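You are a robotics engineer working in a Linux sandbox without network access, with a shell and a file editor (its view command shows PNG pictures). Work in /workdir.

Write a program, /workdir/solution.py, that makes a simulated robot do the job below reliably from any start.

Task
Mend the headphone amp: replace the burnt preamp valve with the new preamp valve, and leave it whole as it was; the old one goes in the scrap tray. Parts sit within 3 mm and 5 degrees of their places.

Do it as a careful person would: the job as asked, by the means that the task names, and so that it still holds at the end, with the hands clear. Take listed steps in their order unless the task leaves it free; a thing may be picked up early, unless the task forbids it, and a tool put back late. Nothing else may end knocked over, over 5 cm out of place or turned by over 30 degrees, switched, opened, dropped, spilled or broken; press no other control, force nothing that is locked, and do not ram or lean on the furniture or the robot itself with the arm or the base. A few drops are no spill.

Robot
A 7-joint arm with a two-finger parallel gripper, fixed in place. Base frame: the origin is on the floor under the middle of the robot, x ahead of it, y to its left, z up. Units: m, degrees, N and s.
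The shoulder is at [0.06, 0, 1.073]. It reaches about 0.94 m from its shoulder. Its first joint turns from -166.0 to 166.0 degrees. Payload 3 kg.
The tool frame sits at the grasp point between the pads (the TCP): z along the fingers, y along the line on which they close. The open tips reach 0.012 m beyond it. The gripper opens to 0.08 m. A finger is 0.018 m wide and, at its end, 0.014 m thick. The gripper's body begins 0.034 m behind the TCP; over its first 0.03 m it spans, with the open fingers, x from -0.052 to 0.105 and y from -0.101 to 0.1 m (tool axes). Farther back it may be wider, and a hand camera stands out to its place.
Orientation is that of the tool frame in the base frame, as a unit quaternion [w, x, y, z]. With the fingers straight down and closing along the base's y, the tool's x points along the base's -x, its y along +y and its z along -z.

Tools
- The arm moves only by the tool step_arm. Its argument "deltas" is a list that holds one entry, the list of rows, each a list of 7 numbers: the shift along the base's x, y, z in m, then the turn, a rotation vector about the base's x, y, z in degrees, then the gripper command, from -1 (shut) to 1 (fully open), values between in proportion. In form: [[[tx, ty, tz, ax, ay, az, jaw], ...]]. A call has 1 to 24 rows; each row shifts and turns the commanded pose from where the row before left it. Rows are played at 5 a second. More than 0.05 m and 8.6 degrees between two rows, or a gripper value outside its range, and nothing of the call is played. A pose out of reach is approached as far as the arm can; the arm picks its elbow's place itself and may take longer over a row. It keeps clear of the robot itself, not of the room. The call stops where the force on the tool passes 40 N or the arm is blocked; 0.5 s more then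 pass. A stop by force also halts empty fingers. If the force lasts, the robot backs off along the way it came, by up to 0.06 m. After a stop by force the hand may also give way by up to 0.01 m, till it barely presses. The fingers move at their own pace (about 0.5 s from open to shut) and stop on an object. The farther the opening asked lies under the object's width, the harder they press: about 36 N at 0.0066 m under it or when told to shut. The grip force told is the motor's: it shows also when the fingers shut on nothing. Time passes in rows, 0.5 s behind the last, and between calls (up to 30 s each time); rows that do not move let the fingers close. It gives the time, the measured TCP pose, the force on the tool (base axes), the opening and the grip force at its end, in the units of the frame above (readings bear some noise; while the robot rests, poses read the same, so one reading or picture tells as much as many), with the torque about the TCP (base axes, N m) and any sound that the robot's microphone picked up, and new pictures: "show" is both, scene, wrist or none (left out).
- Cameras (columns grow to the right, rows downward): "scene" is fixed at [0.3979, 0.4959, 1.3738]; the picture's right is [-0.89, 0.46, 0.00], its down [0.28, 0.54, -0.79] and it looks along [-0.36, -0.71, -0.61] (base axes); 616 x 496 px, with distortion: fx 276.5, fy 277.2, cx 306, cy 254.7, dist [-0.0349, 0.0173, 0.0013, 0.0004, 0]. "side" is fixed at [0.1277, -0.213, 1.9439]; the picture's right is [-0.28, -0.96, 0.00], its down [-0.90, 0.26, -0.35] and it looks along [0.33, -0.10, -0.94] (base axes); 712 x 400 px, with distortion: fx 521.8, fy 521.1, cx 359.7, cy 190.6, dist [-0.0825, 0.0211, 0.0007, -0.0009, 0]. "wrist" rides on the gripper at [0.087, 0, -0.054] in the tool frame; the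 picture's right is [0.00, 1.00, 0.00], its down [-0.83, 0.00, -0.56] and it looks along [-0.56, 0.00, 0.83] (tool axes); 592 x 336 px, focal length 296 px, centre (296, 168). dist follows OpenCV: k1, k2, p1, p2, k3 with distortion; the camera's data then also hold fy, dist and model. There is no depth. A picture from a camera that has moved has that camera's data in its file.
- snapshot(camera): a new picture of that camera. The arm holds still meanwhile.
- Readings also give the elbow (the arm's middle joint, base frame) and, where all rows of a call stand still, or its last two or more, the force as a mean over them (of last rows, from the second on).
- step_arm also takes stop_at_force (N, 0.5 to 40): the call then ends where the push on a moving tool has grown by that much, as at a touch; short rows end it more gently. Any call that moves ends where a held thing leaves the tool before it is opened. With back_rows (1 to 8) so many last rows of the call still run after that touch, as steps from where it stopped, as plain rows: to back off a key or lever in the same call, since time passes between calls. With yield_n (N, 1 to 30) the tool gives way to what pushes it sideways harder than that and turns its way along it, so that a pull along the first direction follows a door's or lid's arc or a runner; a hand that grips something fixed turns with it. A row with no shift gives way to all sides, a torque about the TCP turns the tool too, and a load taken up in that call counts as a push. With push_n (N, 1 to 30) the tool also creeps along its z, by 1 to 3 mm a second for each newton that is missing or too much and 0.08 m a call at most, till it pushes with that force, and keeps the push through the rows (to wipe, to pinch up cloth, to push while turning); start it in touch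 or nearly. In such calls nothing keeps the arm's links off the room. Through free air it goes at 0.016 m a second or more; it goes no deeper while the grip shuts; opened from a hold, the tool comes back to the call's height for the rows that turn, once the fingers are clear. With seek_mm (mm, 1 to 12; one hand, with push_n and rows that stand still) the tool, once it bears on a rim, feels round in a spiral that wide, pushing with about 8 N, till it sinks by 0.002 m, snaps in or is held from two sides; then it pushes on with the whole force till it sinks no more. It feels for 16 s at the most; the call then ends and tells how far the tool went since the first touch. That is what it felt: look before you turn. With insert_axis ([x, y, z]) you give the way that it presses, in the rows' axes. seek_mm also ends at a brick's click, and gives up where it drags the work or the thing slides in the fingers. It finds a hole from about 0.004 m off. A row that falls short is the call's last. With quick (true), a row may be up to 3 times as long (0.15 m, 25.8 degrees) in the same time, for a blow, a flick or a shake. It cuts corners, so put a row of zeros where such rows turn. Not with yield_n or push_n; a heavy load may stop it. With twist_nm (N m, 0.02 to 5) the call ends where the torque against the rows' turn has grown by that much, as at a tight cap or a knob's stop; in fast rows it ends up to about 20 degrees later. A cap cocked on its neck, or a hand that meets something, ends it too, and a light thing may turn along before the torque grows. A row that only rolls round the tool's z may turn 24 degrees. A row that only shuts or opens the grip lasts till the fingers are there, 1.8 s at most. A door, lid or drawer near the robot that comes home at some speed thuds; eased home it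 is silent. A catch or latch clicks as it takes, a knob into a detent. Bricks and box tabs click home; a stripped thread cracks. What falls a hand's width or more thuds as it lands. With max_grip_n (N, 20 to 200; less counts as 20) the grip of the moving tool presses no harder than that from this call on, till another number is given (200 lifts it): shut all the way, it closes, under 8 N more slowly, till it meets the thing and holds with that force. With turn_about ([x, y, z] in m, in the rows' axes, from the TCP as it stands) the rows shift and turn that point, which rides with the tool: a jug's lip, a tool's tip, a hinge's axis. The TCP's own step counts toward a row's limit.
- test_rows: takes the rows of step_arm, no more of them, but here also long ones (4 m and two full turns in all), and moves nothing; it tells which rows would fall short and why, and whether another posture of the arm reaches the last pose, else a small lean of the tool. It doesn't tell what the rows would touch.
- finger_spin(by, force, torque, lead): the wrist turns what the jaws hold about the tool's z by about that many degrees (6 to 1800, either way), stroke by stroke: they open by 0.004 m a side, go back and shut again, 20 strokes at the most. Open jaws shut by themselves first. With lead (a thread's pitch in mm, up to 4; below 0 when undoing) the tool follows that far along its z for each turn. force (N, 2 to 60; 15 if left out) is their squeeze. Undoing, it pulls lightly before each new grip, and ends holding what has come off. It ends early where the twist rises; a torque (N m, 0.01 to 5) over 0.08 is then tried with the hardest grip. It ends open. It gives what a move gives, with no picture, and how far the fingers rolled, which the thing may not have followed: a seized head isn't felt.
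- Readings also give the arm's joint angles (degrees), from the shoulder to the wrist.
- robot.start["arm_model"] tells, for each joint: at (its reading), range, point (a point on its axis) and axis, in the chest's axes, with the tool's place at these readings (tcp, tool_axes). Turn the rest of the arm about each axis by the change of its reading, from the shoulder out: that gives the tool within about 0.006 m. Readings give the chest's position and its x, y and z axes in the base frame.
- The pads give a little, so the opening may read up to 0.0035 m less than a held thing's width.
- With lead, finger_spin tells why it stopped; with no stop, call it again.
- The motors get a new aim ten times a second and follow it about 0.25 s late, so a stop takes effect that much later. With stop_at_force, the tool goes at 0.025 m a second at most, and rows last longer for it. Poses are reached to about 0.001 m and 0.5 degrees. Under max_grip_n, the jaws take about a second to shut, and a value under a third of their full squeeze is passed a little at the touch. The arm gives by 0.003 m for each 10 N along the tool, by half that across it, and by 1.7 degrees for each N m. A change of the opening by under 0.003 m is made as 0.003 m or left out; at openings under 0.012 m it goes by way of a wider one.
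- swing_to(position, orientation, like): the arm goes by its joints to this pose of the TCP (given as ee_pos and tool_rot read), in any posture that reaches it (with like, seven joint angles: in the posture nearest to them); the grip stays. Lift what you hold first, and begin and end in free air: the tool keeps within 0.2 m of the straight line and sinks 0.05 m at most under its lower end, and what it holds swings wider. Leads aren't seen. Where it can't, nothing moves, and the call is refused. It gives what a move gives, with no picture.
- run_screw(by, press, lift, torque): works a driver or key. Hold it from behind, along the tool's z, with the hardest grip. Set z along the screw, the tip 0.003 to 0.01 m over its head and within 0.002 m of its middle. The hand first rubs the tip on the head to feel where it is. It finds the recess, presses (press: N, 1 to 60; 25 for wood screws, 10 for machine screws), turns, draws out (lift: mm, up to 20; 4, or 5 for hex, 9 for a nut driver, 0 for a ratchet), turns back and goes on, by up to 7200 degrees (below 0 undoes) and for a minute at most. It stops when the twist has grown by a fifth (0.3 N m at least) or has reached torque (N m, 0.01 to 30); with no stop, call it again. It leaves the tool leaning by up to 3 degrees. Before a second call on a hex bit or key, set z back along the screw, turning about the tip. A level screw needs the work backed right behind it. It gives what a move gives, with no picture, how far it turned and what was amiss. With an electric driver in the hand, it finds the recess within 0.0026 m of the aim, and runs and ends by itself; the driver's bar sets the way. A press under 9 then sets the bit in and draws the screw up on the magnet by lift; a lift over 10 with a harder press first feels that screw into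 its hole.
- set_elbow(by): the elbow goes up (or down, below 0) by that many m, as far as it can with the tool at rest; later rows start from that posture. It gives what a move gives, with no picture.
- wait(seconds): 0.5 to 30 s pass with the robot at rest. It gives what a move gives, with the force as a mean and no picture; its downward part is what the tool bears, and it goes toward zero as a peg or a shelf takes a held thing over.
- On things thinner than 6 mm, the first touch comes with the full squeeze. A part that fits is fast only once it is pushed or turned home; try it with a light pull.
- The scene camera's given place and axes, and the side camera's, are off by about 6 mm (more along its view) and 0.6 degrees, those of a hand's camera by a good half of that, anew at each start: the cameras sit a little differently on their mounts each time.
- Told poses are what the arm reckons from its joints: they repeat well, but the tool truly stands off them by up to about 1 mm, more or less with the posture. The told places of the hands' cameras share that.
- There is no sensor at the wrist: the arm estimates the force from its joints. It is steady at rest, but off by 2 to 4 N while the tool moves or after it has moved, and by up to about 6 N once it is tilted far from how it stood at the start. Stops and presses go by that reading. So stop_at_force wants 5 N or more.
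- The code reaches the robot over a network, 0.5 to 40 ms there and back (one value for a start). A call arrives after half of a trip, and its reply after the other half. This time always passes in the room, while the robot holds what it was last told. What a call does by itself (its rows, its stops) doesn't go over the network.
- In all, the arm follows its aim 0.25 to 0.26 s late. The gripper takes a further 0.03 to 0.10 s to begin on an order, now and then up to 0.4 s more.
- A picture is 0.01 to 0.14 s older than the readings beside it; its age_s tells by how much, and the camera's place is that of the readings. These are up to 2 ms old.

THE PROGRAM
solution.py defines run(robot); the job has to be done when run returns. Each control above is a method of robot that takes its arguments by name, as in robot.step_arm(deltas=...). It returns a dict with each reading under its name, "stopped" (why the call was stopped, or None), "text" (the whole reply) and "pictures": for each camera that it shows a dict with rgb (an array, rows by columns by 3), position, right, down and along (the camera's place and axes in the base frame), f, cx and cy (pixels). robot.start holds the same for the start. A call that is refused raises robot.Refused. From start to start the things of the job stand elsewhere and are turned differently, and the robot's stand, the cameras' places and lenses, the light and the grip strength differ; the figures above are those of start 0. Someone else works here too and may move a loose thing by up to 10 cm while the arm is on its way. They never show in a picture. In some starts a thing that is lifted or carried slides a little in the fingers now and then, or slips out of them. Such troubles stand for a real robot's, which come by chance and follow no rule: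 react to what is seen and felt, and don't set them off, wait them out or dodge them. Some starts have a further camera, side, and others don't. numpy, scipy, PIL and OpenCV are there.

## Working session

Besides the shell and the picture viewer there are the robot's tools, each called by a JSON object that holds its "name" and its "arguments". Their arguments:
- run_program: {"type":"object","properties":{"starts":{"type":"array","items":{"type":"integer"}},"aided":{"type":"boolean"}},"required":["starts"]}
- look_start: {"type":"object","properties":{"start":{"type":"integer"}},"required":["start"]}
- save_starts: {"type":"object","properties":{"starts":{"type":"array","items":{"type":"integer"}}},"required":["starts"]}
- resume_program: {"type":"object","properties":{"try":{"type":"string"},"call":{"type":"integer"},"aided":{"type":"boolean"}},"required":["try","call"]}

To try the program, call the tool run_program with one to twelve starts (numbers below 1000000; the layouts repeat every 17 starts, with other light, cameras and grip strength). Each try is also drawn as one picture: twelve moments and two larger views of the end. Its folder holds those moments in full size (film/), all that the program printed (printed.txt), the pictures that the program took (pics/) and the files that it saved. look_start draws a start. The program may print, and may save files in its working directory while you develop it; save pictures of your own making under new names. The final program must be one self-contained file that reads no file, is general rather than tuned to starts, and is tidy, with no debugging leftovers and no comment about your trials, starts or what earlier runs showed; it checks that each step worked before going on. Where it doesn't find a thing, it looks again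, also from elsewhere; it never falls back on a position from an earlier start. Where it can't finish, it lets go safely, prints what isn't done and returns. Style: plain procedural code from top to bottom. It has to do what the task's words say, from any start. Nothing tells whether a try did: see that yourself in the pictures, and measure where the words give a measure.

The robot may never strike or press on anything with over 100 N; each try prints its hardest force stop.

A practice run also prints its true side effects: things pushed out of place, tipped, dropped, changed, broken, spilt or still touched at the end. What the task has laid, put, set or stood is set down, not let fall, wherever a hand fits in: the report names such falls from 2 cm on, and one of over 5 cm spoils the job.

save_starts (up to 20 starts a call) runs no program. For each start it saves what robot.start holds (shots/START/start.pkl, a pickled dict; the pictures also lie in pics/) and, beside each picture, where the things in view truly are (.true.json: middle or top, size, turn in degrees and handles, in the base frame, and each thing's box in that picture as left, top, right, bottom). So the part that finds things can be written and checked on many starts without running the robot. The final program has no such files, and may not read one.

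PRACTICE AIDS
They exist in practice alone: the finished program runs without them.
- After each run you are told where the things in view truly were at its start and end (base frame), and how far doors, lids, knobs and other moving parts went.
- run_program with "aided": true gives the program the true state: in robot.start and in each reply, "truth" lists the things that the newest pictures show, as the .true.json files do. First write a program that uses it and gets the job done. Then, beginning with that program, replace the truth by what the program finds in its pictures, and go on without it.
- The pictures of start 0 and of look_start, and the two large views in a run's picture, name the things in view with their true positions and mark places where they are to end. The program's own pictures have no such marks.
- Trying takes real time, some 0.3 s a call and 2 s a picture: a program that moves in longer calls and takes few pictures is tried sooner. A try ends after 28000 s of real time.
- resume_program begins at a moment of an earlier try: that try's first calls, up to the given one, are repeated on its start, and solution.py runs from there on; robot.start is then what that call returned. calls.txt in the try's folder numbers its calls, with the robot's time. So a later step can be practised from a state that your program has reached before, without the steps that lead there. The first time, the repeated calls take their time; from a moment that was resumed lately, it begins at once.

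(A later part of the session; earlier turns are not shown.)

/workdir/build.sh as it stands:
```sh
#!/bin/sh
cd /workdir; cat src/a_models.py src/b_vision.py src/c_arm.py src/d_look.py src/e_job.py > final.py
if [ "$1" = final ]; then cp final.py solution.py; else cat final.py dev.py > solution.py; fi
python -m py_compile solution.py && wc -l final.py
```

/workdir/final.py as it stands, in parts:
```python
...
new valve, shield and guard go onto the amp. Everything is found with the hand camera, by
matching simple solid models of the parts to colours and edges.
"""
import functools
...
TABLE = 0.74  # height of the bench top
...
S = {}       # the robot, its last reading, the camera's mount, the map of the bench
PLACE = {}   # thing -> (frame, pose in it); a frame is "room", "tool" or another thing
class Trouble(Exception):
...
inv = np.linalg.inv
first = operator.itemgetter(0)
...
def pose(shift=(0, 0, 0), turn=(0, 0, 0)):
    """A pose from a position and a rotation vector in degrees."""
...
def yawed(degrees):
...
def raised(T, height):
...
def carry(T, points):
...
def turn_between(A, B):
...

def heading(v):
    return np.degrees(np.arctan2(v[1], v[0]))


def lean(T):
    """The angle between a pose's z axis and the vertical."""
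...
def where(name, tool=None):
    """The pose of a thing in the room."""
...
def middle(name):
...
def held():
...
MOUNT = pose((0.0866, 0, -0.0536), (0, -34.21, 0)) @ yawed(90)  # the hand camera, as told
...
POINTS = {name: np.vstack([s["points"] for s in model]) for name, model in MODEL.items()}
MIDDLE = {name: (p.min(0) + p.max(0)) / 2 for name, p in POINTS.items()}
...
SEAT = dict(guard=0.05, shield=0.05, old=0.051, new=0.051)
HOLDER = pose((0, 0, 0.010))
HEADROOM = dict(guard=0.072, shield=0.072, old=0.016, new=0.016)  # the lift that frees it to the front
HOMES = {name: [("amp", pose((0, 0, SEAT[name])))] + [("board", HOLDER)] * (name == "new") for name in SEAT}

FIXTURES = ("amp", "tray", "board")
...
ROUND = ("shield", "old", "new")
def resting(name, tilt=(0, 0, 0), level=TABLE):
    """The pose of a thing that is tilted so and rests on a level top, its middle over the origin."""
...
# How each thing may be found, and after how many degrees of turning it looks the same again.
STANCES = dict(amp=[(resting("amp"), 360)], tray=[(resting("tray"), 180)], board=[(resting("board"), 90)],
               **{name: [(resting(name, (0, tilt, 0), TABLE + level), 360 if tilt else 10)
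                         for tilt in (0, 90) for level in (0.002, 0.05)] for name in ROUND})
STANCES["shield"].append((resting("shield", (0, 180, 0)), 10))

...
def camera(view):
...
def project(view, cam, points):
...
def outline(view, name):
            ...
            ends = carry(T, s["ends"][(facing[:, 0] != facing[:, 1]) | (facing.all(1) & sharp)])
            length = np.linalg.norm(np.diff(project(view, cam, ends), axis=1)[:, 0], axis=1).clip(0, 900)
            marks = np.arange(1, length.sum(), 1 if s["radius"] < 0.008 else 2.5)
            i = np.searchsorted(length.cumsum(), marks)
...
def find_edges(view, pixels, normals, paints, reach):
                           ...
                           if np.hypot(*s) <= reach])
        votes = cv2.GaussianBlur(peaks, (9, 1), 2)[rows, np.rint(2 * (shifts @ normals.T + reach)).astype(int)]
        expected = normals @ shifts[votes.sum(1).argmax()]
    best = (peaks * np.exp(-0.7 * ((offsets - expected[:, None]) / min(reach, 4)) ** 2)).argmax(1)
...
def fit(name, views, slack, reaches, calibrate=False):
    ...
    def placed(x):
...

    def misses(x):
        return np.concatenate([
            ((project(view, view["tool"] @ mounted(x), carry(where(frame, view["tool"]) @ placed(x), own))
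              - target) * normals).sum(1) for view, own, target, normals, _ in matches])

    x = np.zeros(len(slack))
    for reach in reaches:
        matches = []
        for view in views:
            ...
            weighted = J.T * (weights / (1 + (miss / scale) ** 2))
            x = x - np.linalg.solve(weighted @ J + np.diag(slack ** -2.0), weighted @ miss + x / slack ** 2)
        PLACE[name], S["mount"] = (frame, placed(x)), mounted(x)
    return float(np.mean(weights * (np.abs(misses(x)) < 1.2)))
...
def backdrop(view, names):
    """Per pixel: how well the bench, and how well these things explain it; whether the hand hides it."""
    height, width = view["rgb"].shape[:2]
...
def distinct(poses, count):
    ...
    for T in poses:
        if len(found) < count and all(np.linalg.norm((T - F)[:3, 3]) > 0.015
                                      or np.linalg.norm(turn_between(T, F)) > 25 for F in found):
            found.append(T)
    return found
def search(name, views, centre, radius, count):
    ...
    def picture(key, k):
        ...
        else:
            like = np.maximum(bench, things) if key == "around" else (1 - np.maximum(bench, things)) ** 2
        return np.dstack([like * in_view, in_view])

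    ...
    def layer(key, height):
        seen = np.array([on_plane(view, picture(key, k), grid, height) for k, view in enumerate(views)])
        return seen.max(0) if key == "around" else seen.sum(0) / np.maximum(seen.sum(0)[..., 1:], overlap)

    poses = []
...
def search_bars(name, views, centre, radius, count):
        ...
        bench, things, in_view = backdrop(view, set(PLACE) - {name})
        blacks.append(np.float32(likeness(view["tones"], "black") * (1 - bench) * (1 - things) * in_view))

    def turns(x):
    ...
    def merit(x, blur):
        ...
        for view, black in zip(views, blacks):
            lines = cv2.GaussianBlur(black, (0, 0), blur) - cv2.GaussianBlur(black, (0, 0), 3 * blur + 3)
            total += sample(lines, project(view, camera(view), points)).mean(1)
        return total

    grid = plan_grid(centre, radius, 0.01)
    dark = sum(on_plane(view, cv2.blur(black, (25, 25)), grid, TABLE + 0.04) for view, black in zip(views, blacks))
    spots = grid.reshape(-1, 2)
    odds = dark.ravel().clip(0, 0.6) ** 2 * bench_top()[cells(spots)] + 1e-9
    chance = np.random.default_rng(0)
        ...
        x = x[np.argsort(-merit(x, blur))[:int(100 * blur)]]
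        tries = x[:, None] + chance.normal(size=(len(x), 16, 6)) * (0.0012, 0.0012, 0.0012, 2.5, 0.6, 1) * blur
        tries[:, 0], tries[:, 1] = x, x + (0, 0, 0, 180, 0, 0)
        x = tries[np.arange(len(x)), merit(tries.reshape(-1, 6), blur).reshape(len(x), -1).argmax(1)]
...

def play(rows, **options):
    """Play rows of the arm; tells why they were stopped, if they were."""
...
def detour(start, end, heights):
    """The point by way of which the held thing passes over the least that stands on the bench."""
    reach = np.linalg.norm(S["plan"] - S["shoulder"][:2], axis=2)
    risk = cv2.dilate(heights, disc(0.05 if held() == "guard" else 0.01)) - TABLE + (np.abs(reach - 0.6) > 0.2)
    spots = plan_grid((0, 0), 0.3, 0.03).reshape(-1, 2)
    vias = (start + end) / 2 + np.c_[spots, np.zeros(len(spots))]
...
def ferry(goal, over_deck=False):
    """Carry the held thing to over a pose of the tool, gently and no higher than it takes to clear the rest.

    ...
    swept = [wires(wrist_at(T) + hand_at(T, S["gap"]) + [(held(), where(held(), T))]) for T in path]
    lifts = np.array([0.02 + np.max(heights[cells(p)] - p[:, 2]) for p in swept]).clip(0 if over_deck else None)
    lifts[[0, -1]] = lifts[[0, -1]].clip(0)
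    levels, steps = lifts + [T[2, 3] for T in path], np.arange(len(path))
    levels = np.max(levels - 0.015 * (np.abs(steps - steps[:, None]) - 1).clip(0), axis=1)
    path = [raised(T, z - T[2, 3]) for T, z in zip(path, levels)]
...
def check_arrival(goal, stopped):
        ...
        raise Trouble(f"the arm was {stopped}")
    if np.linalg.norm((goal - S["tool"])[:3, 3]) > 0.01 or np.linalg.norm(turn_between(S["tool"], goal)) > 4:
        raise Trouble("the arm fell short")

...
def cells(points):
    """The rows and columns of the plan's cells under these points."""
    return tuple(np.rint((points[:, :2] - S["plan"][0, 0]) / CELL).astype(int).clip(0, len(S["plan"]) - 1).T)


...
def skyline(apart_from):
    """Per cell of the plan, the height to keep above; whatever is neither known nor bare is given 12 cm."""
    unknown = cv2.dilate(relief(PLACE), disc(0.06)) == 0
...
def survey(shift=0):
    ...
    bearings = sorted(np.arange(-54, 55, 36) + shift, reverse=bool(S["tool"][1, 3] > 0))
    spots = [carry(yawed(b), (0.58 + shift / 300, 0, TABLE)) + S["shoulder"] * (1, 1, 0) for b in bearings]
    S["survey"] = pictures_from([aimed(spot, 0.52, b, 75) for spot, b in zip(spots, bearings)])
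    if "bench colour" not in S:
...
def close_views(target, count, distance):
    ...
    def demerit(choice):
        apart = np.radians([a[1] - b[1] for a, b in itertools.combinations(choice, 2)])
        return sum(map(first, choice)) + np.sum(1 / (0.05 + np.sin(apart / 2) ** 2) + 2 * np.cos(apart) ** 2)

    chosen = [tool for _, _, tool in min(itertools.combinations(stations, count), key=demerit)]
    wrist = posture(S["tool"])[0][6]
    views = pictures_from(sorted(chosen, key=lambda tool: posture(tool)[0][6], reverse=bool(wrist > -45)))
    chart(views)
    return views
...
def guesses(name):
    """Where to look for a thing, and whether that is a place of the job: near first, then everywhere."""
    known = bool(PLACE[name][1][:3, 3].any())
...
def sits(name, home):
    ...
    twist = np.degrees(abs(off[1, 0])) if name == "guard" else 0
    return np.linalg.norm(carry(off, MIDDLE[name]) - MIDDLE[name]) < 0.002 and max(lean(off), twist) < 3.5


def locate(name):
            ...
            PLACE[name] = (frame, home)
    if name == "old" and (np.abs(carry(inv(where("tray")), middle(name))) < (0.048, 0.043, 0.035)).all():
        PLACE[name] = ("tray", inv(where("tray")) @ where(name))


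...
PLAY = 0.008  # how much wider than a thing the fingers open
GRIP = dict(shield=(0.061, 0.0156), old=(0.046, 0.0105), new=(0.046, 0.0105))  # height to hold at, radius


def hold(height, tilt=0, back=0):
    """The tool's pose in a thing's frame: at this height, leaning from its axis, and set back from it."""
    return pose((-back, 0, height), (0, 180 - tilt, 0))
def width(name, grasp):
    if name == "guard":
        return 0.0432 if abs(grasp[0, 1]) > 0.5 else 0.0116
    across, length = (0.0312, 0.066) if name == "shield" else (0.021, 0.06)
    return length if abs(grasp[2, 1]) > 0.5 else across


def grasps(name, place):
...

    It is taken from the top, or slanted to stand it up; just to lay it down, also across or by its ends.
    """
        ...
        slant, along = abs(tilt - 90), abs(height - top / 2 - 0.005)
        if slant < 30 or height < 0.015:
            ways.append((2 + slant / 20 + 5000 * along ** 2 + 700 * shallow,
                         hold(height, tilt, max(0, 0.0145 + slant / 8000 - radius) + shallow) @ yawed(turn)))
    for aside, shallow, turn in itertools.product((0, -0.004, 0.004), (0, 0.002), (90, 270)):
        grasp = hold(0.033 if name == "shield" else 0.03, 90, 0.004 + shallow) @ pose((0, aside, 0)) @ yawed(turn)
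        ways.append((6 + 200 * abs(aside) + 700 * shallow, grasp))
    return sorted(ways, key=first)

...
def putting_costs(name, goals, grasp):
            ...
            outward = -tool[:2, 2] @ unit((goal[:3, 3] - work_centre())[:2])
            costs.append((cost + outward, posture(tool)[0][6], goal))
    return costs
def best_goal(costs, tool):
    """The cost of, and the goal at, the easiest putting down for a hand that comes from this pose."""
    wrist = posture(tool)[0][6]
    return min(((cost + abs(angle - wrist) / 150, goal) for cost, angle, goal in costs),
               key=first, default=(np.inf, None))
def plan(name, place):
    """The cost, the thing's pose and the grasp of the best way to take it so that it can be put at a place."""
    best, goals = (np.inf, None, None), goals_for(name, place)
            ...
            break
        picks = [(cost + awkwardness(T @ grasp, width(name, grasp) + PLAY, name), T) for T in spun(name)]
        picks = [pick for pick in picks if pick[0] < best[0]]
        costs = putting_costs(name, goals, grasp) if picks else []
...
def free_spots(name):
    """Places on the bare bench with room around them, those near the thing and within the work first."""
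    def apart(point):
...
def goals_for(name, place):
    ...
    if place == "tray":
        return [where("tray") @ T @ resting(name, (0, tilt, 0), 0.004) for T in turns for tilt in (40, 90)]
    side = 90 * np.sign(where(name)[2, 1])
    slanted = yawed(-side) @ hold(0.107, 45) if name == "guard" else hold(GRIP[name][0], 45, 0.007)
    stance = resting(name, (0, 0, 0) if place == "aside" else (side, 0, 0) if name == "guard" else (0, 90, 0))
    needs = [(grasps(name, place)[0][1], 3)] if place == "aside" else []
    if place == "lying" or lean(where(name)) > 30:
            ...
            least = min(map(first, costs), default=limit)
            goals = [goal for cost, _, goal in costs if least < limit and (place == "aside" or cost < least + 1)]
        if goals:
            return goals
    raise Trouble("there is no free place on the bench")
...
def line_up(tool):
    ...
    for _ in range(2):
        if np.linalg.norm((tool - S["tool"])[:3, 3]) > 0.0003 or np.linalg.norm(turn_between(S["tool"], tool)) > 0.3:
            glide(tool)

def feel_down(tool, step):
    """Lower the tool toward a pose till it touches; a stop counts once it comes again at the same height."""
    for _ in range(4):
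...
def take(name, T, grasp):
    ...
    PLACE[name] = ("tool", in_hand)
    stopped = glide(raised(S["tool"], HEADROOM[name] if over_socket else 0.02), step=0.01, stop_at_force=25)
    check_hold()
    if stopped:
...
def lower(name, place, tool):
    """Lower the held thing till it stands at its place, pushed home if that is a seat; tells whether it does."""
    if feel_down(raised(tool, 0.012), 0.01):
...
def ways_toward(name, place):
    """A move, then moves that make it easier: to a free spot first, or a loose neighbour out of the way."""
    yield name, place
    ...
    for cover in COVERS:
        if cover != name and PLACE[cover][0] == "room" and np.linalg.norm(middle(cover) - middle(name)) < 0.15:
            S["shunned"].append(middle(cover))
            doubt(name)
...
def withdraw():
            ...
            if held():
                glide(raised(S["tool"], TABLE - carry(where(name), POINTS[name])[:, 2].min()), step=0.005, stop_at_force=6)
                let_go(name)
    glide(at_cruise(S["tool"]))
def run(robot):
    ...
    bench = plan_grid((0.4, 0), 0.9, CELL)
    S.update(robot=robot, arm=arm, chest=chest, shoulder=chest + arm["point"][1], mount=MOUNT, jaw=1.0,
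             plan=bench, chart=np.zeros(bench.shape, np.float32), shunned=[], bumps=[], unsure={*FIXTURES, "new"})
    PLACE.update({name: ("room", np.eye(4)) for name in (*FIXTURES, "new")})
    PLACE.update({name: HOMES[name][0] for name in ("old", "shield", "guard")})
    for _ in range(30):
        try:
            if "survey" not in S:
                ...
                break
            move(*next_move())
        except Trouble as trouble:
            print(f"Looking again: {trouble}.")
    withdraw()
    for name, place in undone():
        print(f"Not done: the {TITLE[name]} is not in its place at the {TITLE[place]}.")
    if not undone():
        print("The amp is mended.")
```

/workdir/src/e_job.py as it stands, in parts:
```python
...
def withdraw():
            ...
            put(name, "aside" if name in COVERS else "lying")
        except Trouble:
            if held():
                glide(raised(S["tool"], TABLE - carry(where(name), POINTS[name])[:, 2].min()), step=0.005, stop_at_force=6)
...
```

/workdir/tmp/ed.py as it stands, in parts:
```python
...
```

```bash
cd /workdir && cat > tmp/tidy.py <<'EOF'
import sys; sys.path.insert(0, 'tmp')
from ed import sub
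A, B, C, D, E = ['src/' + n + '.py' for n in ('a_models', 'b_vision', 'c_arm', 'd_look', 'e_job')]

sub(A, '''matching simple solid models of the parts to colours and edges.
"""''', '''matching simple solid models of the parts to colours and edges. Each step is checked by
sight or touch; if a thing has slipped or been moved, it is found again and the next step
is chosen from where everything then is.
"""''')
sub(A, '''def heading(v):''', '''def close(A, B, distance, degrees):
    return (np.linalg.norm((B - A)[:3, 3]) <= distance
            and np.linalg.norm(turn_between(A, B)) <= degrees)


def heading(v):''')
sub(A, '''HEADROOM = dict(guard=0.072, shield=0.072, old=0.016, new=0.016)  # the lift that frees it to the front
HOMES = {name: [("amp", pose((0, 0, SEAT[name])))] + [("board", HOLDER)] * (name == "new") for name in SEAT}
''', '''HOMES = {name: [("amp", pose((0, 0, SEAT[name])))] for name in SEAT}
HOMES["new"].append(("board", HOLDER))
# The lift out of its seat that frees a part toward the amp's front.
HEADROOM = dict(guard=0.072, shield=0.072, old=0.016, new=0.016)
''')
sub(A, '''STANCES = dict(amp=[(resting("amp"), 360)], tray=[(resting("tray"), 180)], board=[(resting("board"), 90)],
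               **{name: [(resting(name, (0, tilt, 0), TABLE + level), 360 if tilt else 10)
                         for tilt in (0, 90) for level in (0.002, 0.05)] for name in ROUND})
''', '''STANCES = {name: [(resting(name), symmetry)] for name, symmetry in zip(FIXTURES, (360, 180, 90))}
STANCES.update({name: [(resting(name, (0, tilt, 0), TABLE + level), 360 if tilt else 10)
                       for tilt in (0, 90) for level in (0.002, 0.05)] for name in ROUND})
''')

sub(B, '''            length = np.linalg.norm(np.diff(project(view, cam, ends), axis=1)[:, 0], axis=1).clip(0, 900)
''', '''            spans = np.diff(project(view, cam, ends), axis=1)[:, 0]
            length = np.linalg.norm(spans, axis=1).clip(0, 900)
''')
sub(B, '''        votes = cv2.GaussianBlur(peaks, (9, 1), 2)[rows, np.rint(2 * (shifts @ normals.T + reach)).astype(int)]
''', '''        columns = np.rint(2 * (shifts @ normals.T + reach)).astype(int)
        votes = cv2.GaussianBlur(peaks, (9, 1), 2)[rows, columns]
''')
sub(B, '''    def misses(x):
        return np.concatenate([
            ((project(view, view["tool"] @ mounted(x), carry(where(frame, view["tool"]) @ placed(x), own))
              - target) * normals).sum(1) for view, own, target, normals, _ in matches])
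''', '''    def misses(x):
        found = []
        for view, own, target, normals, _ in matches:
            points = carry(where(frame, view["tool"]) @ placed(x), own)
            pixels = project(view, view["tool"] @ mounted(x), points)
            found.append(((pixels - target) * normals).sum(1))
        return np.concatenate(found)
''')
sub(B, '''            x = x - np.linalg.solve(weighted @ J + np.diag(slack ** -2.0), weighted @ miss + x / slack ** 2)
''', '''            x = x - np.linalg.solve(weighted @ J + stiffness, weighted @ miss + stiffness @ x)
''')
sub(B, '''    x = np.zeros(len(slack))
''', '''    x, stiffness = np.zeros(len(slack)), np.diag(slack ** -2.0)
''')
sub(B, '''"""Per pixel: how well the bench, and how well these things explain it; whether the hand hides it."""''',
       '''"""Per pixel: how well the bench explains it, how well these things do, and if it is in view."""''')
sub(B, '''            like = np.maximum(bench, things) if key == "around" else (1 - np.maximum(bench, things)) ** 2
''', '''            explained = np.maximum(bench, things)
            like = explained if key == "around" else (1 - explained) ** 2
''')
sub(B, '''        return seen.max(0) if key == "around" else seen.sum(0) / np.maximum(seen.sum(0)[..., 1:], overlap)
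''', '''        total = seen.sum(0)
        return seen.max(0) if key == "around" else total / np.maximum(total[..., 1:], overlap)
''')
sub(B, '''        blacks.append(np.float32(likeness(view["tones"], "black") * (1 - bench) * (1 - things) * in_view))
''', '''        unexplained = (1 - bench) * (1 - things) * in_view
        blacks.append(np.float32(likeness(view["tones"], "black") * unexplained))
''')
sub(B, '''            lines = cv2.GaussianBlur(black, (0, 0), blur) - cv2.GaussianBlur(black, (0, 0), 3 * blur + 3)
            total += sample(lines, project(view, camera(view), points)).mean(1)
''', '''            fine, coarse = [cv2.GaussianBlur(black, (0, 0), b) for b in (blur, 3 * blur + 3)]
            total += sample(fine - coarse, project(view, camera(view), points)).mean(1)
''')
sub(B, '''    dark = sum(on_plane(view, cv2.blur(black, (25, 25)), grid, TABLE + 0.04) for view, black in zip(views, blacks))
''', '''    dark = sum(on_plane(view, cv2.blur(black, (25, 25)), grid, TABLE + 0.04)
               for view, black in zip(views, blacks))
''')
sub(B, '''        tries = x[:, None] + chance.normal(size=(len(x), 16, 6)) * (0.0012, 0.0012, 0.0012, 2.5, 0.6, 1) * blur
''', '''        jitter = chance.normal(size=(len(x), 16, 6)) * (0.0012, 0.0012, 0.0012, 2.5, 0.6, 1)
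        tries = x[:, None] + jitter * blur
''')
sub(B, '''        if len(found) < count and all(np.linalg.norm((T - F)[:3, 3]) > 0.015
                                      or np.linalg.norm(turn_between(T, F)) > 25 for F in found):
''', '''        if len(found) < count and not any(close(T, F, 0.015, 25) for F in found):
''')

sub(C, '''    reach = np.linalg.norm(S["plan"] - S["shoulder"][:2], axis=2)
    risk = cv2.dilate(heights, disc(0.05 if held() == "guard" else 0.01)) - TABLE + (np.abs(reach - 0.6) > 0.2)
''', '''    unhandy = np.abs(np.linalg.norm(S["plan"] - S["shoulder"][:2], axis=2) - 0.6) > 0.2
    risk = cv2.dilate(heights, disc(0.05 if held() == "guard" else 0.01)) - TABLE + unhandy
''')
sub(C, '''"""Carry the held thing to over a pose of the tool, gently and no higher than it takes to clear the rest.''',
       '''"""Carry the held thing to over a pose of the tool, no higher than it takes to clear the rest.''')
sub(C, '''    lifts = np.array([0.02 + np.max(heights[cells(p)] - p[:, 2]) for p in swept]).clip(0 if over_deck else None)
    lifts[[0, -1]] = lifts[[0, -1]].clip(0)
''', '''    lifts = np.array([0.02 + np.max(heights[cells(p)] - p[:, 2]) for p in swept])
    no_lower = slice(None) if over_deck else [0, -1]
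    lifts[no_lower] = lifts[no_lower].clip(0)
''')
sub(C, '''    if np.linalg.norm((goal - S["tool"])[:3, 3]) > 0.01 or np.linalg.norm(turn_between(S["tool"], goal)) > 4:
''', '''    if not close(S["tool"], goal, 0.01, 4):
''')
sub(C, '''    return tuple(np.rint((points[:, :2] - S["plan"][0, 0]) / CELL).astype(int).clip(0, len(S["plan"]) - 1).T)
''', '''    indices = np.rint((points[:, :2] - S["plan"][0, 0]) / CELL).astype(int)
    return tuple(indices.clip(0, len(S["plan"]) - 1).T)
''')
sub(C, '''"""Per cell of the plan, the height to keep above; whatever is neither known nor bare is given 12 cm."""''',
       '''"""Per cell of the plan, the height to keep above; what is neither known nor bare counts 12 cm."""''')

sub(D, '''    spots = [carry(yawed(b), (0.58 + shift / 300, 0, TABLE)) + S["shoulder"] * (1, 1, 0) for b in bearings]
''', '''    foot = S["shoulder"] * (1, 1, 0)
    spots = [foot + carry(yawed(b), (0.58 + shift / 300, 0, TABLE)) for b in bearings]
''')
sub(D, '''        return sum(map(first, choice)) + np.sum(1 / (0.05 + np.sin(apart / 2) ** 2) + 2 * np.cos(apart) ** 2)
''', '''        alike = 1 / (0.05 + np.sin(apart / 2) ** 2) + 2 * np.cos(apart) ** 2
        return sum(map(first, choice)) + alike.sum()
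''')
sub(D, '''    wrist = posture(S["tool"])[0][6]
    views = pictures_from(sorted(chosen, key=lambda tool: posture(tool)[0][6], reverse=bool(wrist > -45)))
''', '''    views = pictures_from(sorted(chosen, key=wrist_angle, reverse=bool(wrist_angle(S["tool"]) > -45)))
''')
sub(C, '''def play(rows, **options):''', '''def wrist_angle(T):
    return posture(T)[0][6]


def play(rows, **options):''')
sub(E, '''costs.append((cost + outward, posture(tool)[0][6], goal))''', '''costs.append((cost + outward, wrist_angle(tool), goal))''')
sub(E, '''    wrist = posture(tool)[0][6]
''', '''    wrist = wrist_angle(tool)
''')
sub(D, '''"""Where to look for a thing, and whether that is a place of the job: near first, then everywhere."""''',
       '''"""Where to look for a thing, near first and then everywhere, and whether it is likely there."""''')
sub(D, '''    return np.linalg.norm(carry(off, MIDDLE[name]) - MIDDLE[name]) < 0.002 and max(lean(off), twist) < 3.5
''', '''    shift = np.linalg.norm(carry(off, MIDDLE[name]) - MIDDLE[name])
    return shift < 0.002 and max(lean(off), twist) < 3.5
''')
sub(D, '''    if name == "old" and (np.abs(carry(inv(where("tray")), middle(name))) < (0.048, 0.043, 0.035)).all():
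        PLACE[name] = ("tray", inv(where("tray")) @ where(name))
''', '''    in_tray = inv(where("tray")) @ where(name)
    if name == "old" and (np.abs(carry(in_tray, MIDDLE[name])) < (0.048, 0.043, 0.035)).all():
        PLACE[name] = ("tray", in_tray)
''')

sub(E, '''GRIP = dict(shield=(0.061, 0.0156), old=(0.046, 0.0105), new=(0.046, 0.0105))  # height to hold at, radius
''', '''# The height at which a round part is held, and its radius.
GRIP = dict(shield=(0.061, 0.0156), old=(0.046, 0.0105), new=(0.046, 0.0105))
''')
sub(E, '''"""The tool's pose in a thing's frame: at this height, leaning from its axis, and set back from it."""''',
       '''"""The tool's pose in a thing's frame: at this height, leaning and set back from its axis."""''')
sub(E, '''    It is taken from the top, or slanted to stand it up; just to lay it down, also across or by its ends.''',
       '''    From the top, or slanted to stand it up; just to lay it down, also across or by its ends.''')
sub(E, '''        if slant < 30 or height < 0.015:
            ways.append((2 + slant / 20 + 5000 * along ** 2 + 700 * shallow,
                         hold(height, tilt, max(0, 0.0145 + slant / 8000 - radius) + shallow) @ yawed(turn)))
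''', '''        back = max(0, 0.0145 + slant / 8000 - radius) + shallow
        if slant < 30 or height < 0.015:
            ways.append((2 + slant / 20 + 5000 * along ** 2 + 700 * shallow,
                         hold(height, tilt, back) @ yawed(turn)))
''')
sub(E, '''        grasp = hold(0.033 if name == "shield" else 0.03, 90, 0.004 + shallow) @ pose((0, aside, 0)) @ yawed(turn)
        ways.append((6 + 200 * abs(aside) + 700 * shallow, grasp))
''', '''        across = hold(0.033 if name == "shield" else 0.03, 90, 0.004 + shallow)
        ways.append((6 + 200 * abs(aside) + 700 * shallow, across @ pose((0, aside, 0)) @ yawed(turn)))
''')
sub(E, '''"""The cost, the thing's pose and the grasp of the best way to take it so that it can be put at a place."""''',
       '''"""The cost, the thing's pose and the grasp of the best way to take it for this place."""''')
sub(E, '''        picks = [(cost + awkwardness(T @ grasp, width(name, grasp) + PLAY, name), T) for T in spun(name)]
''', '''        opening = width(name, grasp) + PLAY
        picks = [(cost + awkwardness(T @ grasp, opening, name), T) for T in spun(name)]
''')
sub(E, '''"""Places on the bare bench with room around them, those near the thing and within the work first."""''',
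       '''"""Places on the bare bench with room around them, those near the thing and the work first."""''')
sub(E, '''        return [where("tray") @ T @ resting(name, (0, tilt, 0), 0.004) for T in turns for tilt in (40, 90)]
''', '''        stances = [resting(name, (0, tilt, 0), 0.004) for tilt in (40, 90)]
        return [where("tray") @ T @ stance for T in turns for stance in stances]
''')
sub(E, '''    slanted = yawed(-side) @ hold(0.107, 45) if name == "guard" else hold(GRIP[name][0], 45, 0.007)
    stance = resting(name, (0, 0, 0) if place == "aside" else (side, 0, 0) if name == "guard" else (0, 90, 0))
''', '''    if name == "guard":
        lying, slanted = (side, 0, 0), yawed(-side) @ hold(0.107, 45)
    else:
        lying, slanted = (0, 90, 0), hold(GRIP[name][0], 45, 0.007)
    stance = resting(name, (0, 0, 0) if place == "aside" else lying)
''')
sub(E, '''            goals = [goal for cost, _, goal in costs if least < limit and (place == "aside" or cost < least + 1)]
''', '''            goals = [goal for cost, _, goal in costs
                     if least < limit and (place == "aside" or cost < least + 1)]
''')
sub(E, '''        if np.linalg.norm((tool - S["tool"])[:3, 3]) > 0.0003 or np.linalg.norm(turn_between(S["tool"], tool)) > 0.3:
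''', '''        if not close(S["tool"], tool, 0.0003, 0.3):
''')
sub(E, '''"""Lower the tool toward a pose till it touches; a stop counts once it comes again at the same height."""''',
       '''"""Lower the tool toward a pose; a touch counts once it comes again at the same height."""''')
sub(E, '''    stopped = glide(raised(S["tool"], HEADROOM[name] if over_socket else 0.02), step=0.01, stop_at_force=25)
''', '''    lift = HEADROOM[name] if over_socket else 0.02
    stopped = glide(raised(S["tool"], lift), step=0.01, stop_at_force=25)
''')
sub(E, '''"""Lower the held thing till it stands at its place, pushed home if that is a seat; tells whether it does."""''',
       '''"""Lower the held thing to its place, pushing it home in a seat; tells whether it got there."""''')
sub(E, '''"""A move, then moves that make it easier: to a free spot first, or a loose neighbour out of the way."""''',
       '''"""A move, then moves that ease it: to a free spot first, or a loose neighbour out of the way."""''')
sub(E, '''        if cover != name and PLACE[cover][0] == "room" and np.linalg.norm(middle(cover) - middle(name)) < 0.15:
''', '''        loose = cover != name and PLACE[cover][0] == "room"
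        if loose and np.linalg.norm(middle(cover) - middle(name)) < 0.15:
''')
sub(E, '''                glide(raised(S["tool"], TABLE - carry(where(name), POINTS[name])[:, 2].min()), step=0.005, stop_at_force=6)
''', '''                lowest = carry(where(name), POINTS[name])[:, 2].min()
                glide(raised(S["tool"], TABLE - lowest), step=0.005, stop_at_force=6)
''')
sub(E, '''    S.update(robot=robot, arm=arm, chest=chest, shoulder=chest + arm["point"][1], mount=MOUNT, jaw=1.0,
             plan=bench, chart=np.zeros(bench.shape, np.float32), shunned=[], bumps=[], unsure={*FIXTURES, "new"})
''', '''    S.update(robot=robot, arm=arm, chest=chest, shoulder=chest + arm["point"][1], mount=MOUNT,
             jaw=1.0, plan=bench, chart=np.zeros(bench.shape, np.float32),
             unsure={*FIXTURES, "new"}, shunned=[], bumps=[])
''')
sub(E, '''    for _ in range(30):
        try:''', '''    setbacks = 0  # in a row
    for _ in range(40):
        try:''')
sub(E, '''            move(*next_move())
        except Trouble as trouble:
            print(f"Looking again: {trouble}.")
''', '''            move(*next_move())
            setbacks = 0
        except (Trouble, robot.Refused) as trouble:
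            print(f"Setback: {trouble}.")
            setbacks += 1
            if setbacks > 7:
                break
''')
EOF
python tmp/tidy.py && ./build.sh final && awk 'length>104{print NR": ("length") "$0}' final.py; awk 'length>100' final.py | wc -l; grep -n -i -E "start |trial|run [0-9]|layout|debug" final.py | head -30
```

```text
1464 final.py
36
364:    frame, start = PLACE[name]
606:def trial(name, views, T):
622:    """Trials of the poses near the centre that may explain the pictures, the best first."""
624:    trials = [trial(name, views, T) for T in poses]
625:    best = max(trials, key=first)[1]
627:    trials += [trial(name, views, pivot @ yawed(turn) @ inv(pivot) @ best) for turn in (90, 180, 270)]
628:    return sorted(trials, key=first, reverse=True)
722:        path.append(forward(start + share * (end - start))[0])
732:    vias = (start + end) / 2 + np.c_[spots, np.zeros(len(spots))]
989:        trials = [trial(name, views, where(name))]
990:        if trials[0][0] < CONVINCING[name] + 0.12:
991:            trials += [trial(name, views, where(frame) @ home) for frame, home in HOMES.get(name, ())]
992:            trials += recognise(name, views, aim, 0.16 if name in FIXTURES else 0.25)
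993:        score, T = max(trials, key=first)
1068:    trials = []
1072:        trials.append((score - 0.1 * bool(trials) - 0.003 * abs(swing) - 3 * drop, PLACE[name]))
1073:        if trials[0][0] > 0.55:
1075:    PLACE[name] = max(trials, key=first)[1]
1434:    start = note(robot.start)
```

```bash
cd /workdir && sed -i -E 's/\btrials\b/candidates/g; s/\btrial\(/weigh(/g; s/"""Trials of the poses near the centre that may explain the pictures, the best first."""/"""Agreements and poses near the centre that may explain the pictures, the best first."""/' src/b_vision.py src/d_look.py && python - <<'EOF'
import sys; sys.path.insert(0, 'tmp')
from ed import sub
sub('src/e_job.py', '''        except Trouble:
            if held():''', '''        except (Trouble, S["robot"].Refused):
            if held():''')
EOF
./build.sh final && awk 'length>104{print NR": ("length") "$0}' final.py; grep -n -i "trial" final.py; grep -n "candidates" final.py
```

```text
1464 final.py
627: (106)     candidates += [weigh(name, views, pivot @ yawed(turn) @ inv(pivot) @ best) for turn in (90, 180, 270)]
991: (106)             candidates += [weigh(name, views, where(frame) @ home) for frame, home in HOMES.get(name, ())]
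624:    candidates = [weigh(name, views, T) for T in poses]
625:    best = max(candidates, key=first)[1]
627:    candidates += [weigh(name, views, pivot @ yawed(turn) @ inv(pivot) @ best) for turn in (90, 180, 270)]
628:    return sorted(candidates, key=first, reverse=True)
989:        candidates = [weigh(name, views, where(name))]
990:        if candidates[0][0] < CONVINCING[name] + 0.12:
991:            candidates += [weigh(name, views, where(frame) @ home) for frame, home in HOMES.get(name, ())]
992:            candidates += recognise(name, views, aim, 0.16 if name in FIXTURES else 0.25)
993:        score, T = max(candidates, key=first)
1068:    candidates = []
1072:        candidates.append((score - 0.1 * bool(candidates) - 0.003 * abs(swing) - 3 * drop, PLACE[name]))
1073:        if candidates[0][0] > 0.55:
1075:    PLACE[name] = max(candidates, key=first)[1]
```

```bash
cd /workdir && sed -i -E 's/\bcandidates\b/scored/g' src/b_vision.py src/d_look.py && ./build.sh final && awk 'length>104{print NR": ("length") "$0}' final.py; tail -32 solution.py
```

```text
1464 final.py
def run(robot):
    start = note(robot.start)
    arm = {key: np.array(value) for key, value in start["arm_model"].items()}
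    chest = np.array(start["chest position"])
    bench = plan_grid((0.4, 0), 0.9, CELL)
    S.update(robot=robot, arm=arm, chest=chest, shoulder=chest + arm["point"][1], mount=MOUNT,
             jaw=1.0, plan=bench, chart=np.zeros(bench.shape, np.float32),
             unsure={*FIXTURES, "new"}, shunned=[], bumps=[])
    PLACE.update({name: ("room", np.eye(4)) for name in (*FIXTURES, "new")})
    PLACE.update({name: HOMES[name][0] for name in ("old", "shield", "guard")})
    setbacks = 0  # in a row
    for _ in range(40):
        try:
            if "survey" not in S:
                survey()
            for name in (*FIXTURES, "guard", "shield", "old", "new"):
                if name in S["unsure"] and (not held() or name == S["bound for"]):
                    locate(name)
            if not undone():
                break
            move(*next_move())
            setbacks = 0
        except (Trouble, robot.Refused) as trouble:
            print(f"Setback: {trouble}.")
            setbacks += 1
            if setbacks > 7:
                break
    withdraw()
    for name, place in undone():
        print(f"Not done: the {TITLE[name]} is not in its place at the {TITLE[place]}.")
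    if not undone():
        print("The amp is mended.")
```

{"name": "run_program", "arguments": {"starts": [17,20,21,22,30,31]}}

```text
start 17: the program ran to its end; ended at 708 s after 370 calls; force stops 0; side effects: none; picture: runs/019_start17/film.png
truly, at the start (base frame, m): headphone amp middle [0.478, -0.61, 0.786], turned -132.0 degrees; valve shield middle [0.463, -0.596, 0.823], turned -132.0 degrees; valve guard middle [0.463, -0.596, 0.845], turned -132.0 degrees; power valve middle [0.497, -0.558, 0.829], turned -132.0 degrees; power valve middle [0.428, -0.635, 0.829], turned -132.0 degrees; new preamp valve middle [0.569, -0.161, 0.758], turned 12.0 degrees; burnt preamp valve middle [0.463, -0.596, 0.821], turned -132.0 degrees; scrap tray inside top [0.559, -0.051, 0.744], turned -89.0 degrees; cress seedling middle [0.2, -0.92, 0.913], turned 80.0 degrees
truly, at the end (base frame, m): headphone amp middle [0.478, -0.61, 0.786], turned -132.0 degrees; valve shield middle [0.463, -0.597, 0.823], turned -134.0 degrees; valve guard middle [0.463, -0.597, 0.845], turned -132.0 degrees; power valve middle [0.497, -0.558, 0.829], turned -132.0 degrees; power valve middle [0.428, -0.635, 0.829], turned -132.0 degrees; new preamp valve middle [0.463, -0.596, 0.821], turned 1.0 degrees; burnt preamp valve middle [0.563, -0.05, 0.754], turned -176.0 degrees; scrap tray inside top [0.558, -0.05, 0.744], turned -89.0 degrees; teal band t-shirt middle [0.813, -0.621, 0.772], its own corners (two of the hem, then the upper outer ends) [[0.734, -0.625, 0.741], [0.806, -0.617, 0.741], [0.862, -0.719, 0.741], [0.758, -0.544, 0.741]], the middle of its top edge [0.897, -0.643, 0.745], 21% lying open
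truly, parts that move: kitchen scale tare button slides from 0 (shut) to 2 (open) mm: -0 at the start, -0 to -0 on the way, -0 at the end; toaster browning dial turns from 0 (shut) to 250 (open) degrees: 100 at the start, 100 to 100 on the way, 100 at the end; toaster cancel button slides from 0 (shut) to 2 (open) mm: -0 at the start, -0 to -0 on the way, -0 at the end; heated propagator warmth selector turns from 0 (shut) to 150 (open) degrees: 0 at the start, 0 to 0 on the way, 0 at the end; heated propagator lamp switch turns from 0 (shut) to 48 (open) degrees: -0 at the start, -0 to -0 on the way, -0 at the end
The amp is mended.

start 20: the program ran to its end; ended at 504 s after 270 calls; force stops 0; side effects: none; picture: runs/019_start20/film.png
truly, at the start (base frame, m): headphone amp middle [0.47, -0.503, 0.786], turned -103.0 degrees; valve shield middle [0.45, -0.498, 0.823], turned -103.0 degrees; valve guard middle [0.45, -0.498, 0.845], turned -103.0 degrees; power valve middle [0.462, -0.447, 0.829], turned -103.0 degrees; power valve middle [0.439, -0.549, 0.829], turned -103.0 degrees; new preamp valve middle [0.5, -0.252, 0.758], turned -43.0 degrees; burnt preamp valve middle [0.45, -0.498, 0.821], turned -103.0 degrees; scrap tray inside top [0.553, -0.12, 0.744], turned -91.0 degrees
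truly, at the end (base frame, m): headphone amp middle [0.47, -0.503, 0.786], turned -103.0 degrees; valve shield middle [0.451, -0.498, 0.823], turned -102.0 degrees; valve guard middle [0.451, -0.498, 0.845], turned -103.0 degrees; power valve middle [0.462, -0.447, 0.829], turned -103.0 degrees; power valve middle [0.439, -0.549, 0.829], turned -103.0 degrees; new preamp valve middle [0.451, -0.499, 0.821], turned 103.0 degrees; burnt preamp valve middle [0.557, -0.115, 0.754], turned -170.0 degrees; scrap tray inside top [0.553, -0.12, 0.744], turned -91.0 degrees; valve board middle [0.534, -0.238, 0.749], turned -94.0 degrees
truly, parts that move: toaster browning dial turns from 0 (shut) to 250 (open) degrees: 100 at the start, 100 to 100 on the way, 100 at the end; toaster lever slides from 0 (shut) to 76 (open) mm: -0 at the start, -0 to -0 on the way, -0 at the end; kitchen scale tare button slides from 0 (shut) to 2 (open) mm: -0 at the start, -0 to -0 on the way, -0 at the end; toaster cancel button slides from 0 (shut) to 2 (open) mm: -0 at the start, -0 to -0 on the way, -0 at the end
The amp is mended.

start 21: the program ran to its end; ended at 792 s after 421 calls; force stops 0; side effects: none; picture: runs/019_start21/film.png
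truly, at the start (base frame, m): headphone amp middle [0.595, -0.452, 0.786], turned -155.0 degrees; valve shield middle [0.587, -0.433, 0.823], turned -155.0 degrees; valve guard middle [0.587, -0.433, 0.845], turned -155.0 degrees; power valve middle [0.634, -0.411, 0.829], turned -155.0 degrees; power valve middle [0.54, -0.456, 0.829], turned -155.0 degrees; new preamp valve middle [0.546, -0.18, 0.75], turned -102.0 degrees; scrap tray inside top [0.61, 0.04, 0.744], turned -80.0 degrees; valve board middle [0.58, -0.09, 0.749], turned -90.0 degrees; scrap tray middle [0.61, 0.04, 0.752], turned -80.0 degrees
truly, at the end (base frame, m): headphone amp middle [0.595, -0.452, 0.786], turned -155.0 degrees; valve shield middle [0.586, -0.434, 0.823], turned -97.0 degrees; valve guard middle [0.586, -0.433, 0.845], turned -155.0 degrees; power valve middle [0.634, -0.411, 0.829], turned -155.0 degrees; power valve middle [0.54, -0.456, 0.829], turned -155.0 degrees; new preamp valve middle [0.587, -0.433, 0.821], turned -34.0 degrees; burnt preamp valve middle [0.61, 0.047, 0.754], turned -167.0 degrees; scrap tray inside top [0.61, 0.041, 0.744], turned -80.0 degrees; teal band t-shirt middle [0.863, -0.521, 0.772], its own corners (two of the hem, then the upper outer ends) [[0.784, -0.525, 0.741], [0.856, -0.517, 0.741], [0.912, -0.619, 0.741], [0.808, -0.444, 0.741]], the middle of its top edge [0.947, -0.543, 0.745], 21% lying open; valve board middle [0.58, -0.09, 0.749], turned -90.0 degrees; jacket middle [1.002, -0.317, 1.23], turned -85.0 degrees
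truly, parts that move: kitchen scale tare button slides from 0 (shut) to 2 (open) mm: -0 at the start, -0 to -0 on the way, -0 at the end
Setback: the new valve slipped out of the fingers.
Setback: the valve shield slipped out of the fingers.
Setback: the valve guard is not where it was.
The amp is mended.

start 22: the program ran to its end; ended at 506 s after 269 calls; force stops 0; side effects: none; picture: runs/019_start22/film.png
truly, at the start (base frame, m): headphone amp middle [0.494, -0.399, 0.786], turned -36.0 degrees; valve shield middle [0.482, -0.416, 0.823], turned -36.0 degrees; valve guard middle [0.482, -0.416, 0.845], turned -36.0 degrees; power valve middle [0.44, -0.386, 0.829], turned -36.0 degrees; power valve middle [0.524, -0.446, 0.829], turned -36.0 degrees; new preamp valve middle [0.551, -0.029, 0.759], turned -1.0 degrees; scrap tray inside top [0.549, 0.099, 0.744], turned -104.0 degrees
truly, at the end (base frame, m): headphone amp middle [0.494, -0.399, 0.786], turned -36.0 degrees; valve shield middle [0.482, -0.416, 0.823], turned -36.0 degrees; valve guard middle [0.482, -0.416, 0.845], turned -36.0 degrees; power valve middle [0.44, -0.386, 0.829], turned -36.0 degrees; power valve middle [0.524, -0.446, 0.829], turned -36.0 degrees; new preamp valve middle [0.483, -0.416, 0.821], turned 129.0 degrees; scrap tray inside top [0.549, 0.099, 0.744], turned -104.0 degrees; cress seedling middle [0.25, -0.77, 0.913], turned 80.0 degrees; heated propagator lamp switch middle [0.53, -0.864, 0.885], turned to -0.0 degrees (shut 0.0, open 48.0)
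truly, parts that move: kitchen scale tare button slides from 0 (shut) to 2 (open) mm: -0 at the start, -0 to -0 on the way, -0 at the end; heated propagator lamp switch turns from 0 (shut) to 48 (open) degrees: -0 at the start, -0 to -0 on the way, -0 at the end; heated propagator warmth selector turns from 0 (shut) to 150 (open) degrees: 0 at the start, 0 to 0 on the way, 0 at the end
The amp is mended.

start 30: the program ran to its end; ended at 563 s after 306 calls; force stops 0; side effects: none; picture: runs/019_start30/film.png
truly, at the start (base frame, m): headphone amp middle [0.684, -0.434, 0.786], turned -94.0 degrees; valve shield middle [0.664, -0.432, 0.823], turned -94.0 degrees; valve guard middle [0.664, -0.432, 0.845], turned -94.0 degrees; power valve middle [0.667, -0.381, 0.829], turned -94.0 degrees; power valve middle [0.661, -0.484, 0.829], turned -94.0 degrees; new preamp valve middle [0.552, -0.22, 0.759], turned -178.0 degrees; scrap tray inside top [0.564, -0.057, 0.744], turned -102.0 degrees; kitchen scale tare button middle [0.544, 0.345, 0.899], slid to -0.0 (shut 0.0, open 0.002); kitchen scale middle [0.63, 0.4, 0.889], turned -90.0 degrees
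truly, at the end (base frame, m): headphone amp middle [0.684, -0.434, 0.786], turned -94.0 degrees; valve shield middle [0.664, -0.433, 0.823], turned -93.0 degrees; valve guard middle [0.664, -0.433, 0.845], turned -94.0 degrees; power valve middle [0.667, -0.381, 0.829], turned -94.0 degrees; power valve middle [0.661, -0.484, 0.829], turned -94.0 degrees; new preamp valve middle [0.664, -0.433, 0.821], turned 131.0 degrees; burnt preamp valve middle [0.56, -0.056, 0.754], turned -152.0 degrees; scrap tray inside top [0.564, -0.057, 0.744], turned -102.0 degrees; jacket middle [1.002, -0.417, 1.23], turned -85.0 degrees; teal band t-shirt middle [0.863, -0.621, 0.772], its own corners (two of the hem, then the upper outer ends) [[0.784, -0.625, 0.741], [0.856, -0.617, 0.741], [0.912, -0.719, 0.741], [0.808, -0.544, 0.741]], the middle of its top edge [0.947, -0.643, 0.745], 21% lying open; valve board middle [0.595, -0.196, 0.749], turned -89.0 degrees
truly, parts that move: kitchen scale tare button slides from 0 (shut) to 2 (open) mm: -0 at the start, -0 to -0 on the way, -0 at the end; toaster browning dial turns from 0 (shut) to 250 (open) degrees: 100 at the start, 100 to 100 on the way, 100 at the end; toaster lever slides from 0 (shut) to 76 (open) mm: -0 at the start, -0 to -0 on the way, -0 at the end; toaster cancel button slides from 0 (shut) to 2 (open) mm: -0 at the start, -0 to -0 on the way, -0 at the end
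The amp is mended.

start 31: the program ran to its end; ended at 646 s after 350 calls; force stops 0; side effects: none; picture: runs/019_start31/film.png
truly, at the start (base frame, m): headphone amp middle [0.636, 0.301, 0.786], turned 1.0 degrees; valve shield middle [0.637, 0.28, 0.823], turned 1.0 degrees; valve guard middle [0.637, 0.28, 0.845], turned 1.0 degrees; power valve middle [0.585, 0.279, 0.829], turned 1.0 degrees; power valve middle [0.689, 0.281, 0.829], turned 1.0 degrees; new preamp valve middle [0.453, 0.408, 0.756], turned 46.0 degrees; scrap tray inside top [0.403, 0.536, 0.744], turned -54.0 degrees; valve board middle [0.474, 0.426, 0.749], turned -50.0 degrees; scrap tray middle [0.403, 0.536, 0.752], turned -54.0 degrees
truly, at the end (base frame, m): headphone amp middle [0.636, 0.301, 0.786], turned 1.0 degrees; valve shield middle [0.637, 0.28, 0.823], turned 1.0 degrees; valve guard middle [0.637, 0.281, 0.845], turned 1.0 degrees; power valve middle [0.585, 0.279, 0.829], turned 1.0 degrees; power valve middle [0.689, 0.281, 0.829], turned 1.0 degrees; new preamp valve middle [0.637, 0.28, 0.821], turned -91.0 degrees; burnt preamp valve middle [0.403, 0.539, 0.754], turned 48.0 degrees; scrap tray inside top [0.403, 0.536, 0.744], turned -54.0 degrees; valve board middle [0.474, 0.426, 0.749], turned -50.0 degrees; jacket middle [0.933, 0.555, 1.23], turned -40.0 degrees; teal band t-shirt middle [0.979, 0.313, 0.772], its own corners (two of the hem, then the upper outer ends) [[0.926, 0.253, 0.741], [0.971, 0.31, 0.741], [1.083, 0.278, 0.741], [0.885, 0.328, 0.741]], the middle of its top edge [1.054, 0.356, 0.745], 21% lying open
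truly, parts that move: kitchen scale tare button slides from 0 (shut) to 2 (open) mm: -0 at the start, -0 to -0 on the way, -0 at the end
Setback: the valve guard is not where it was.
The amp is mended.
```

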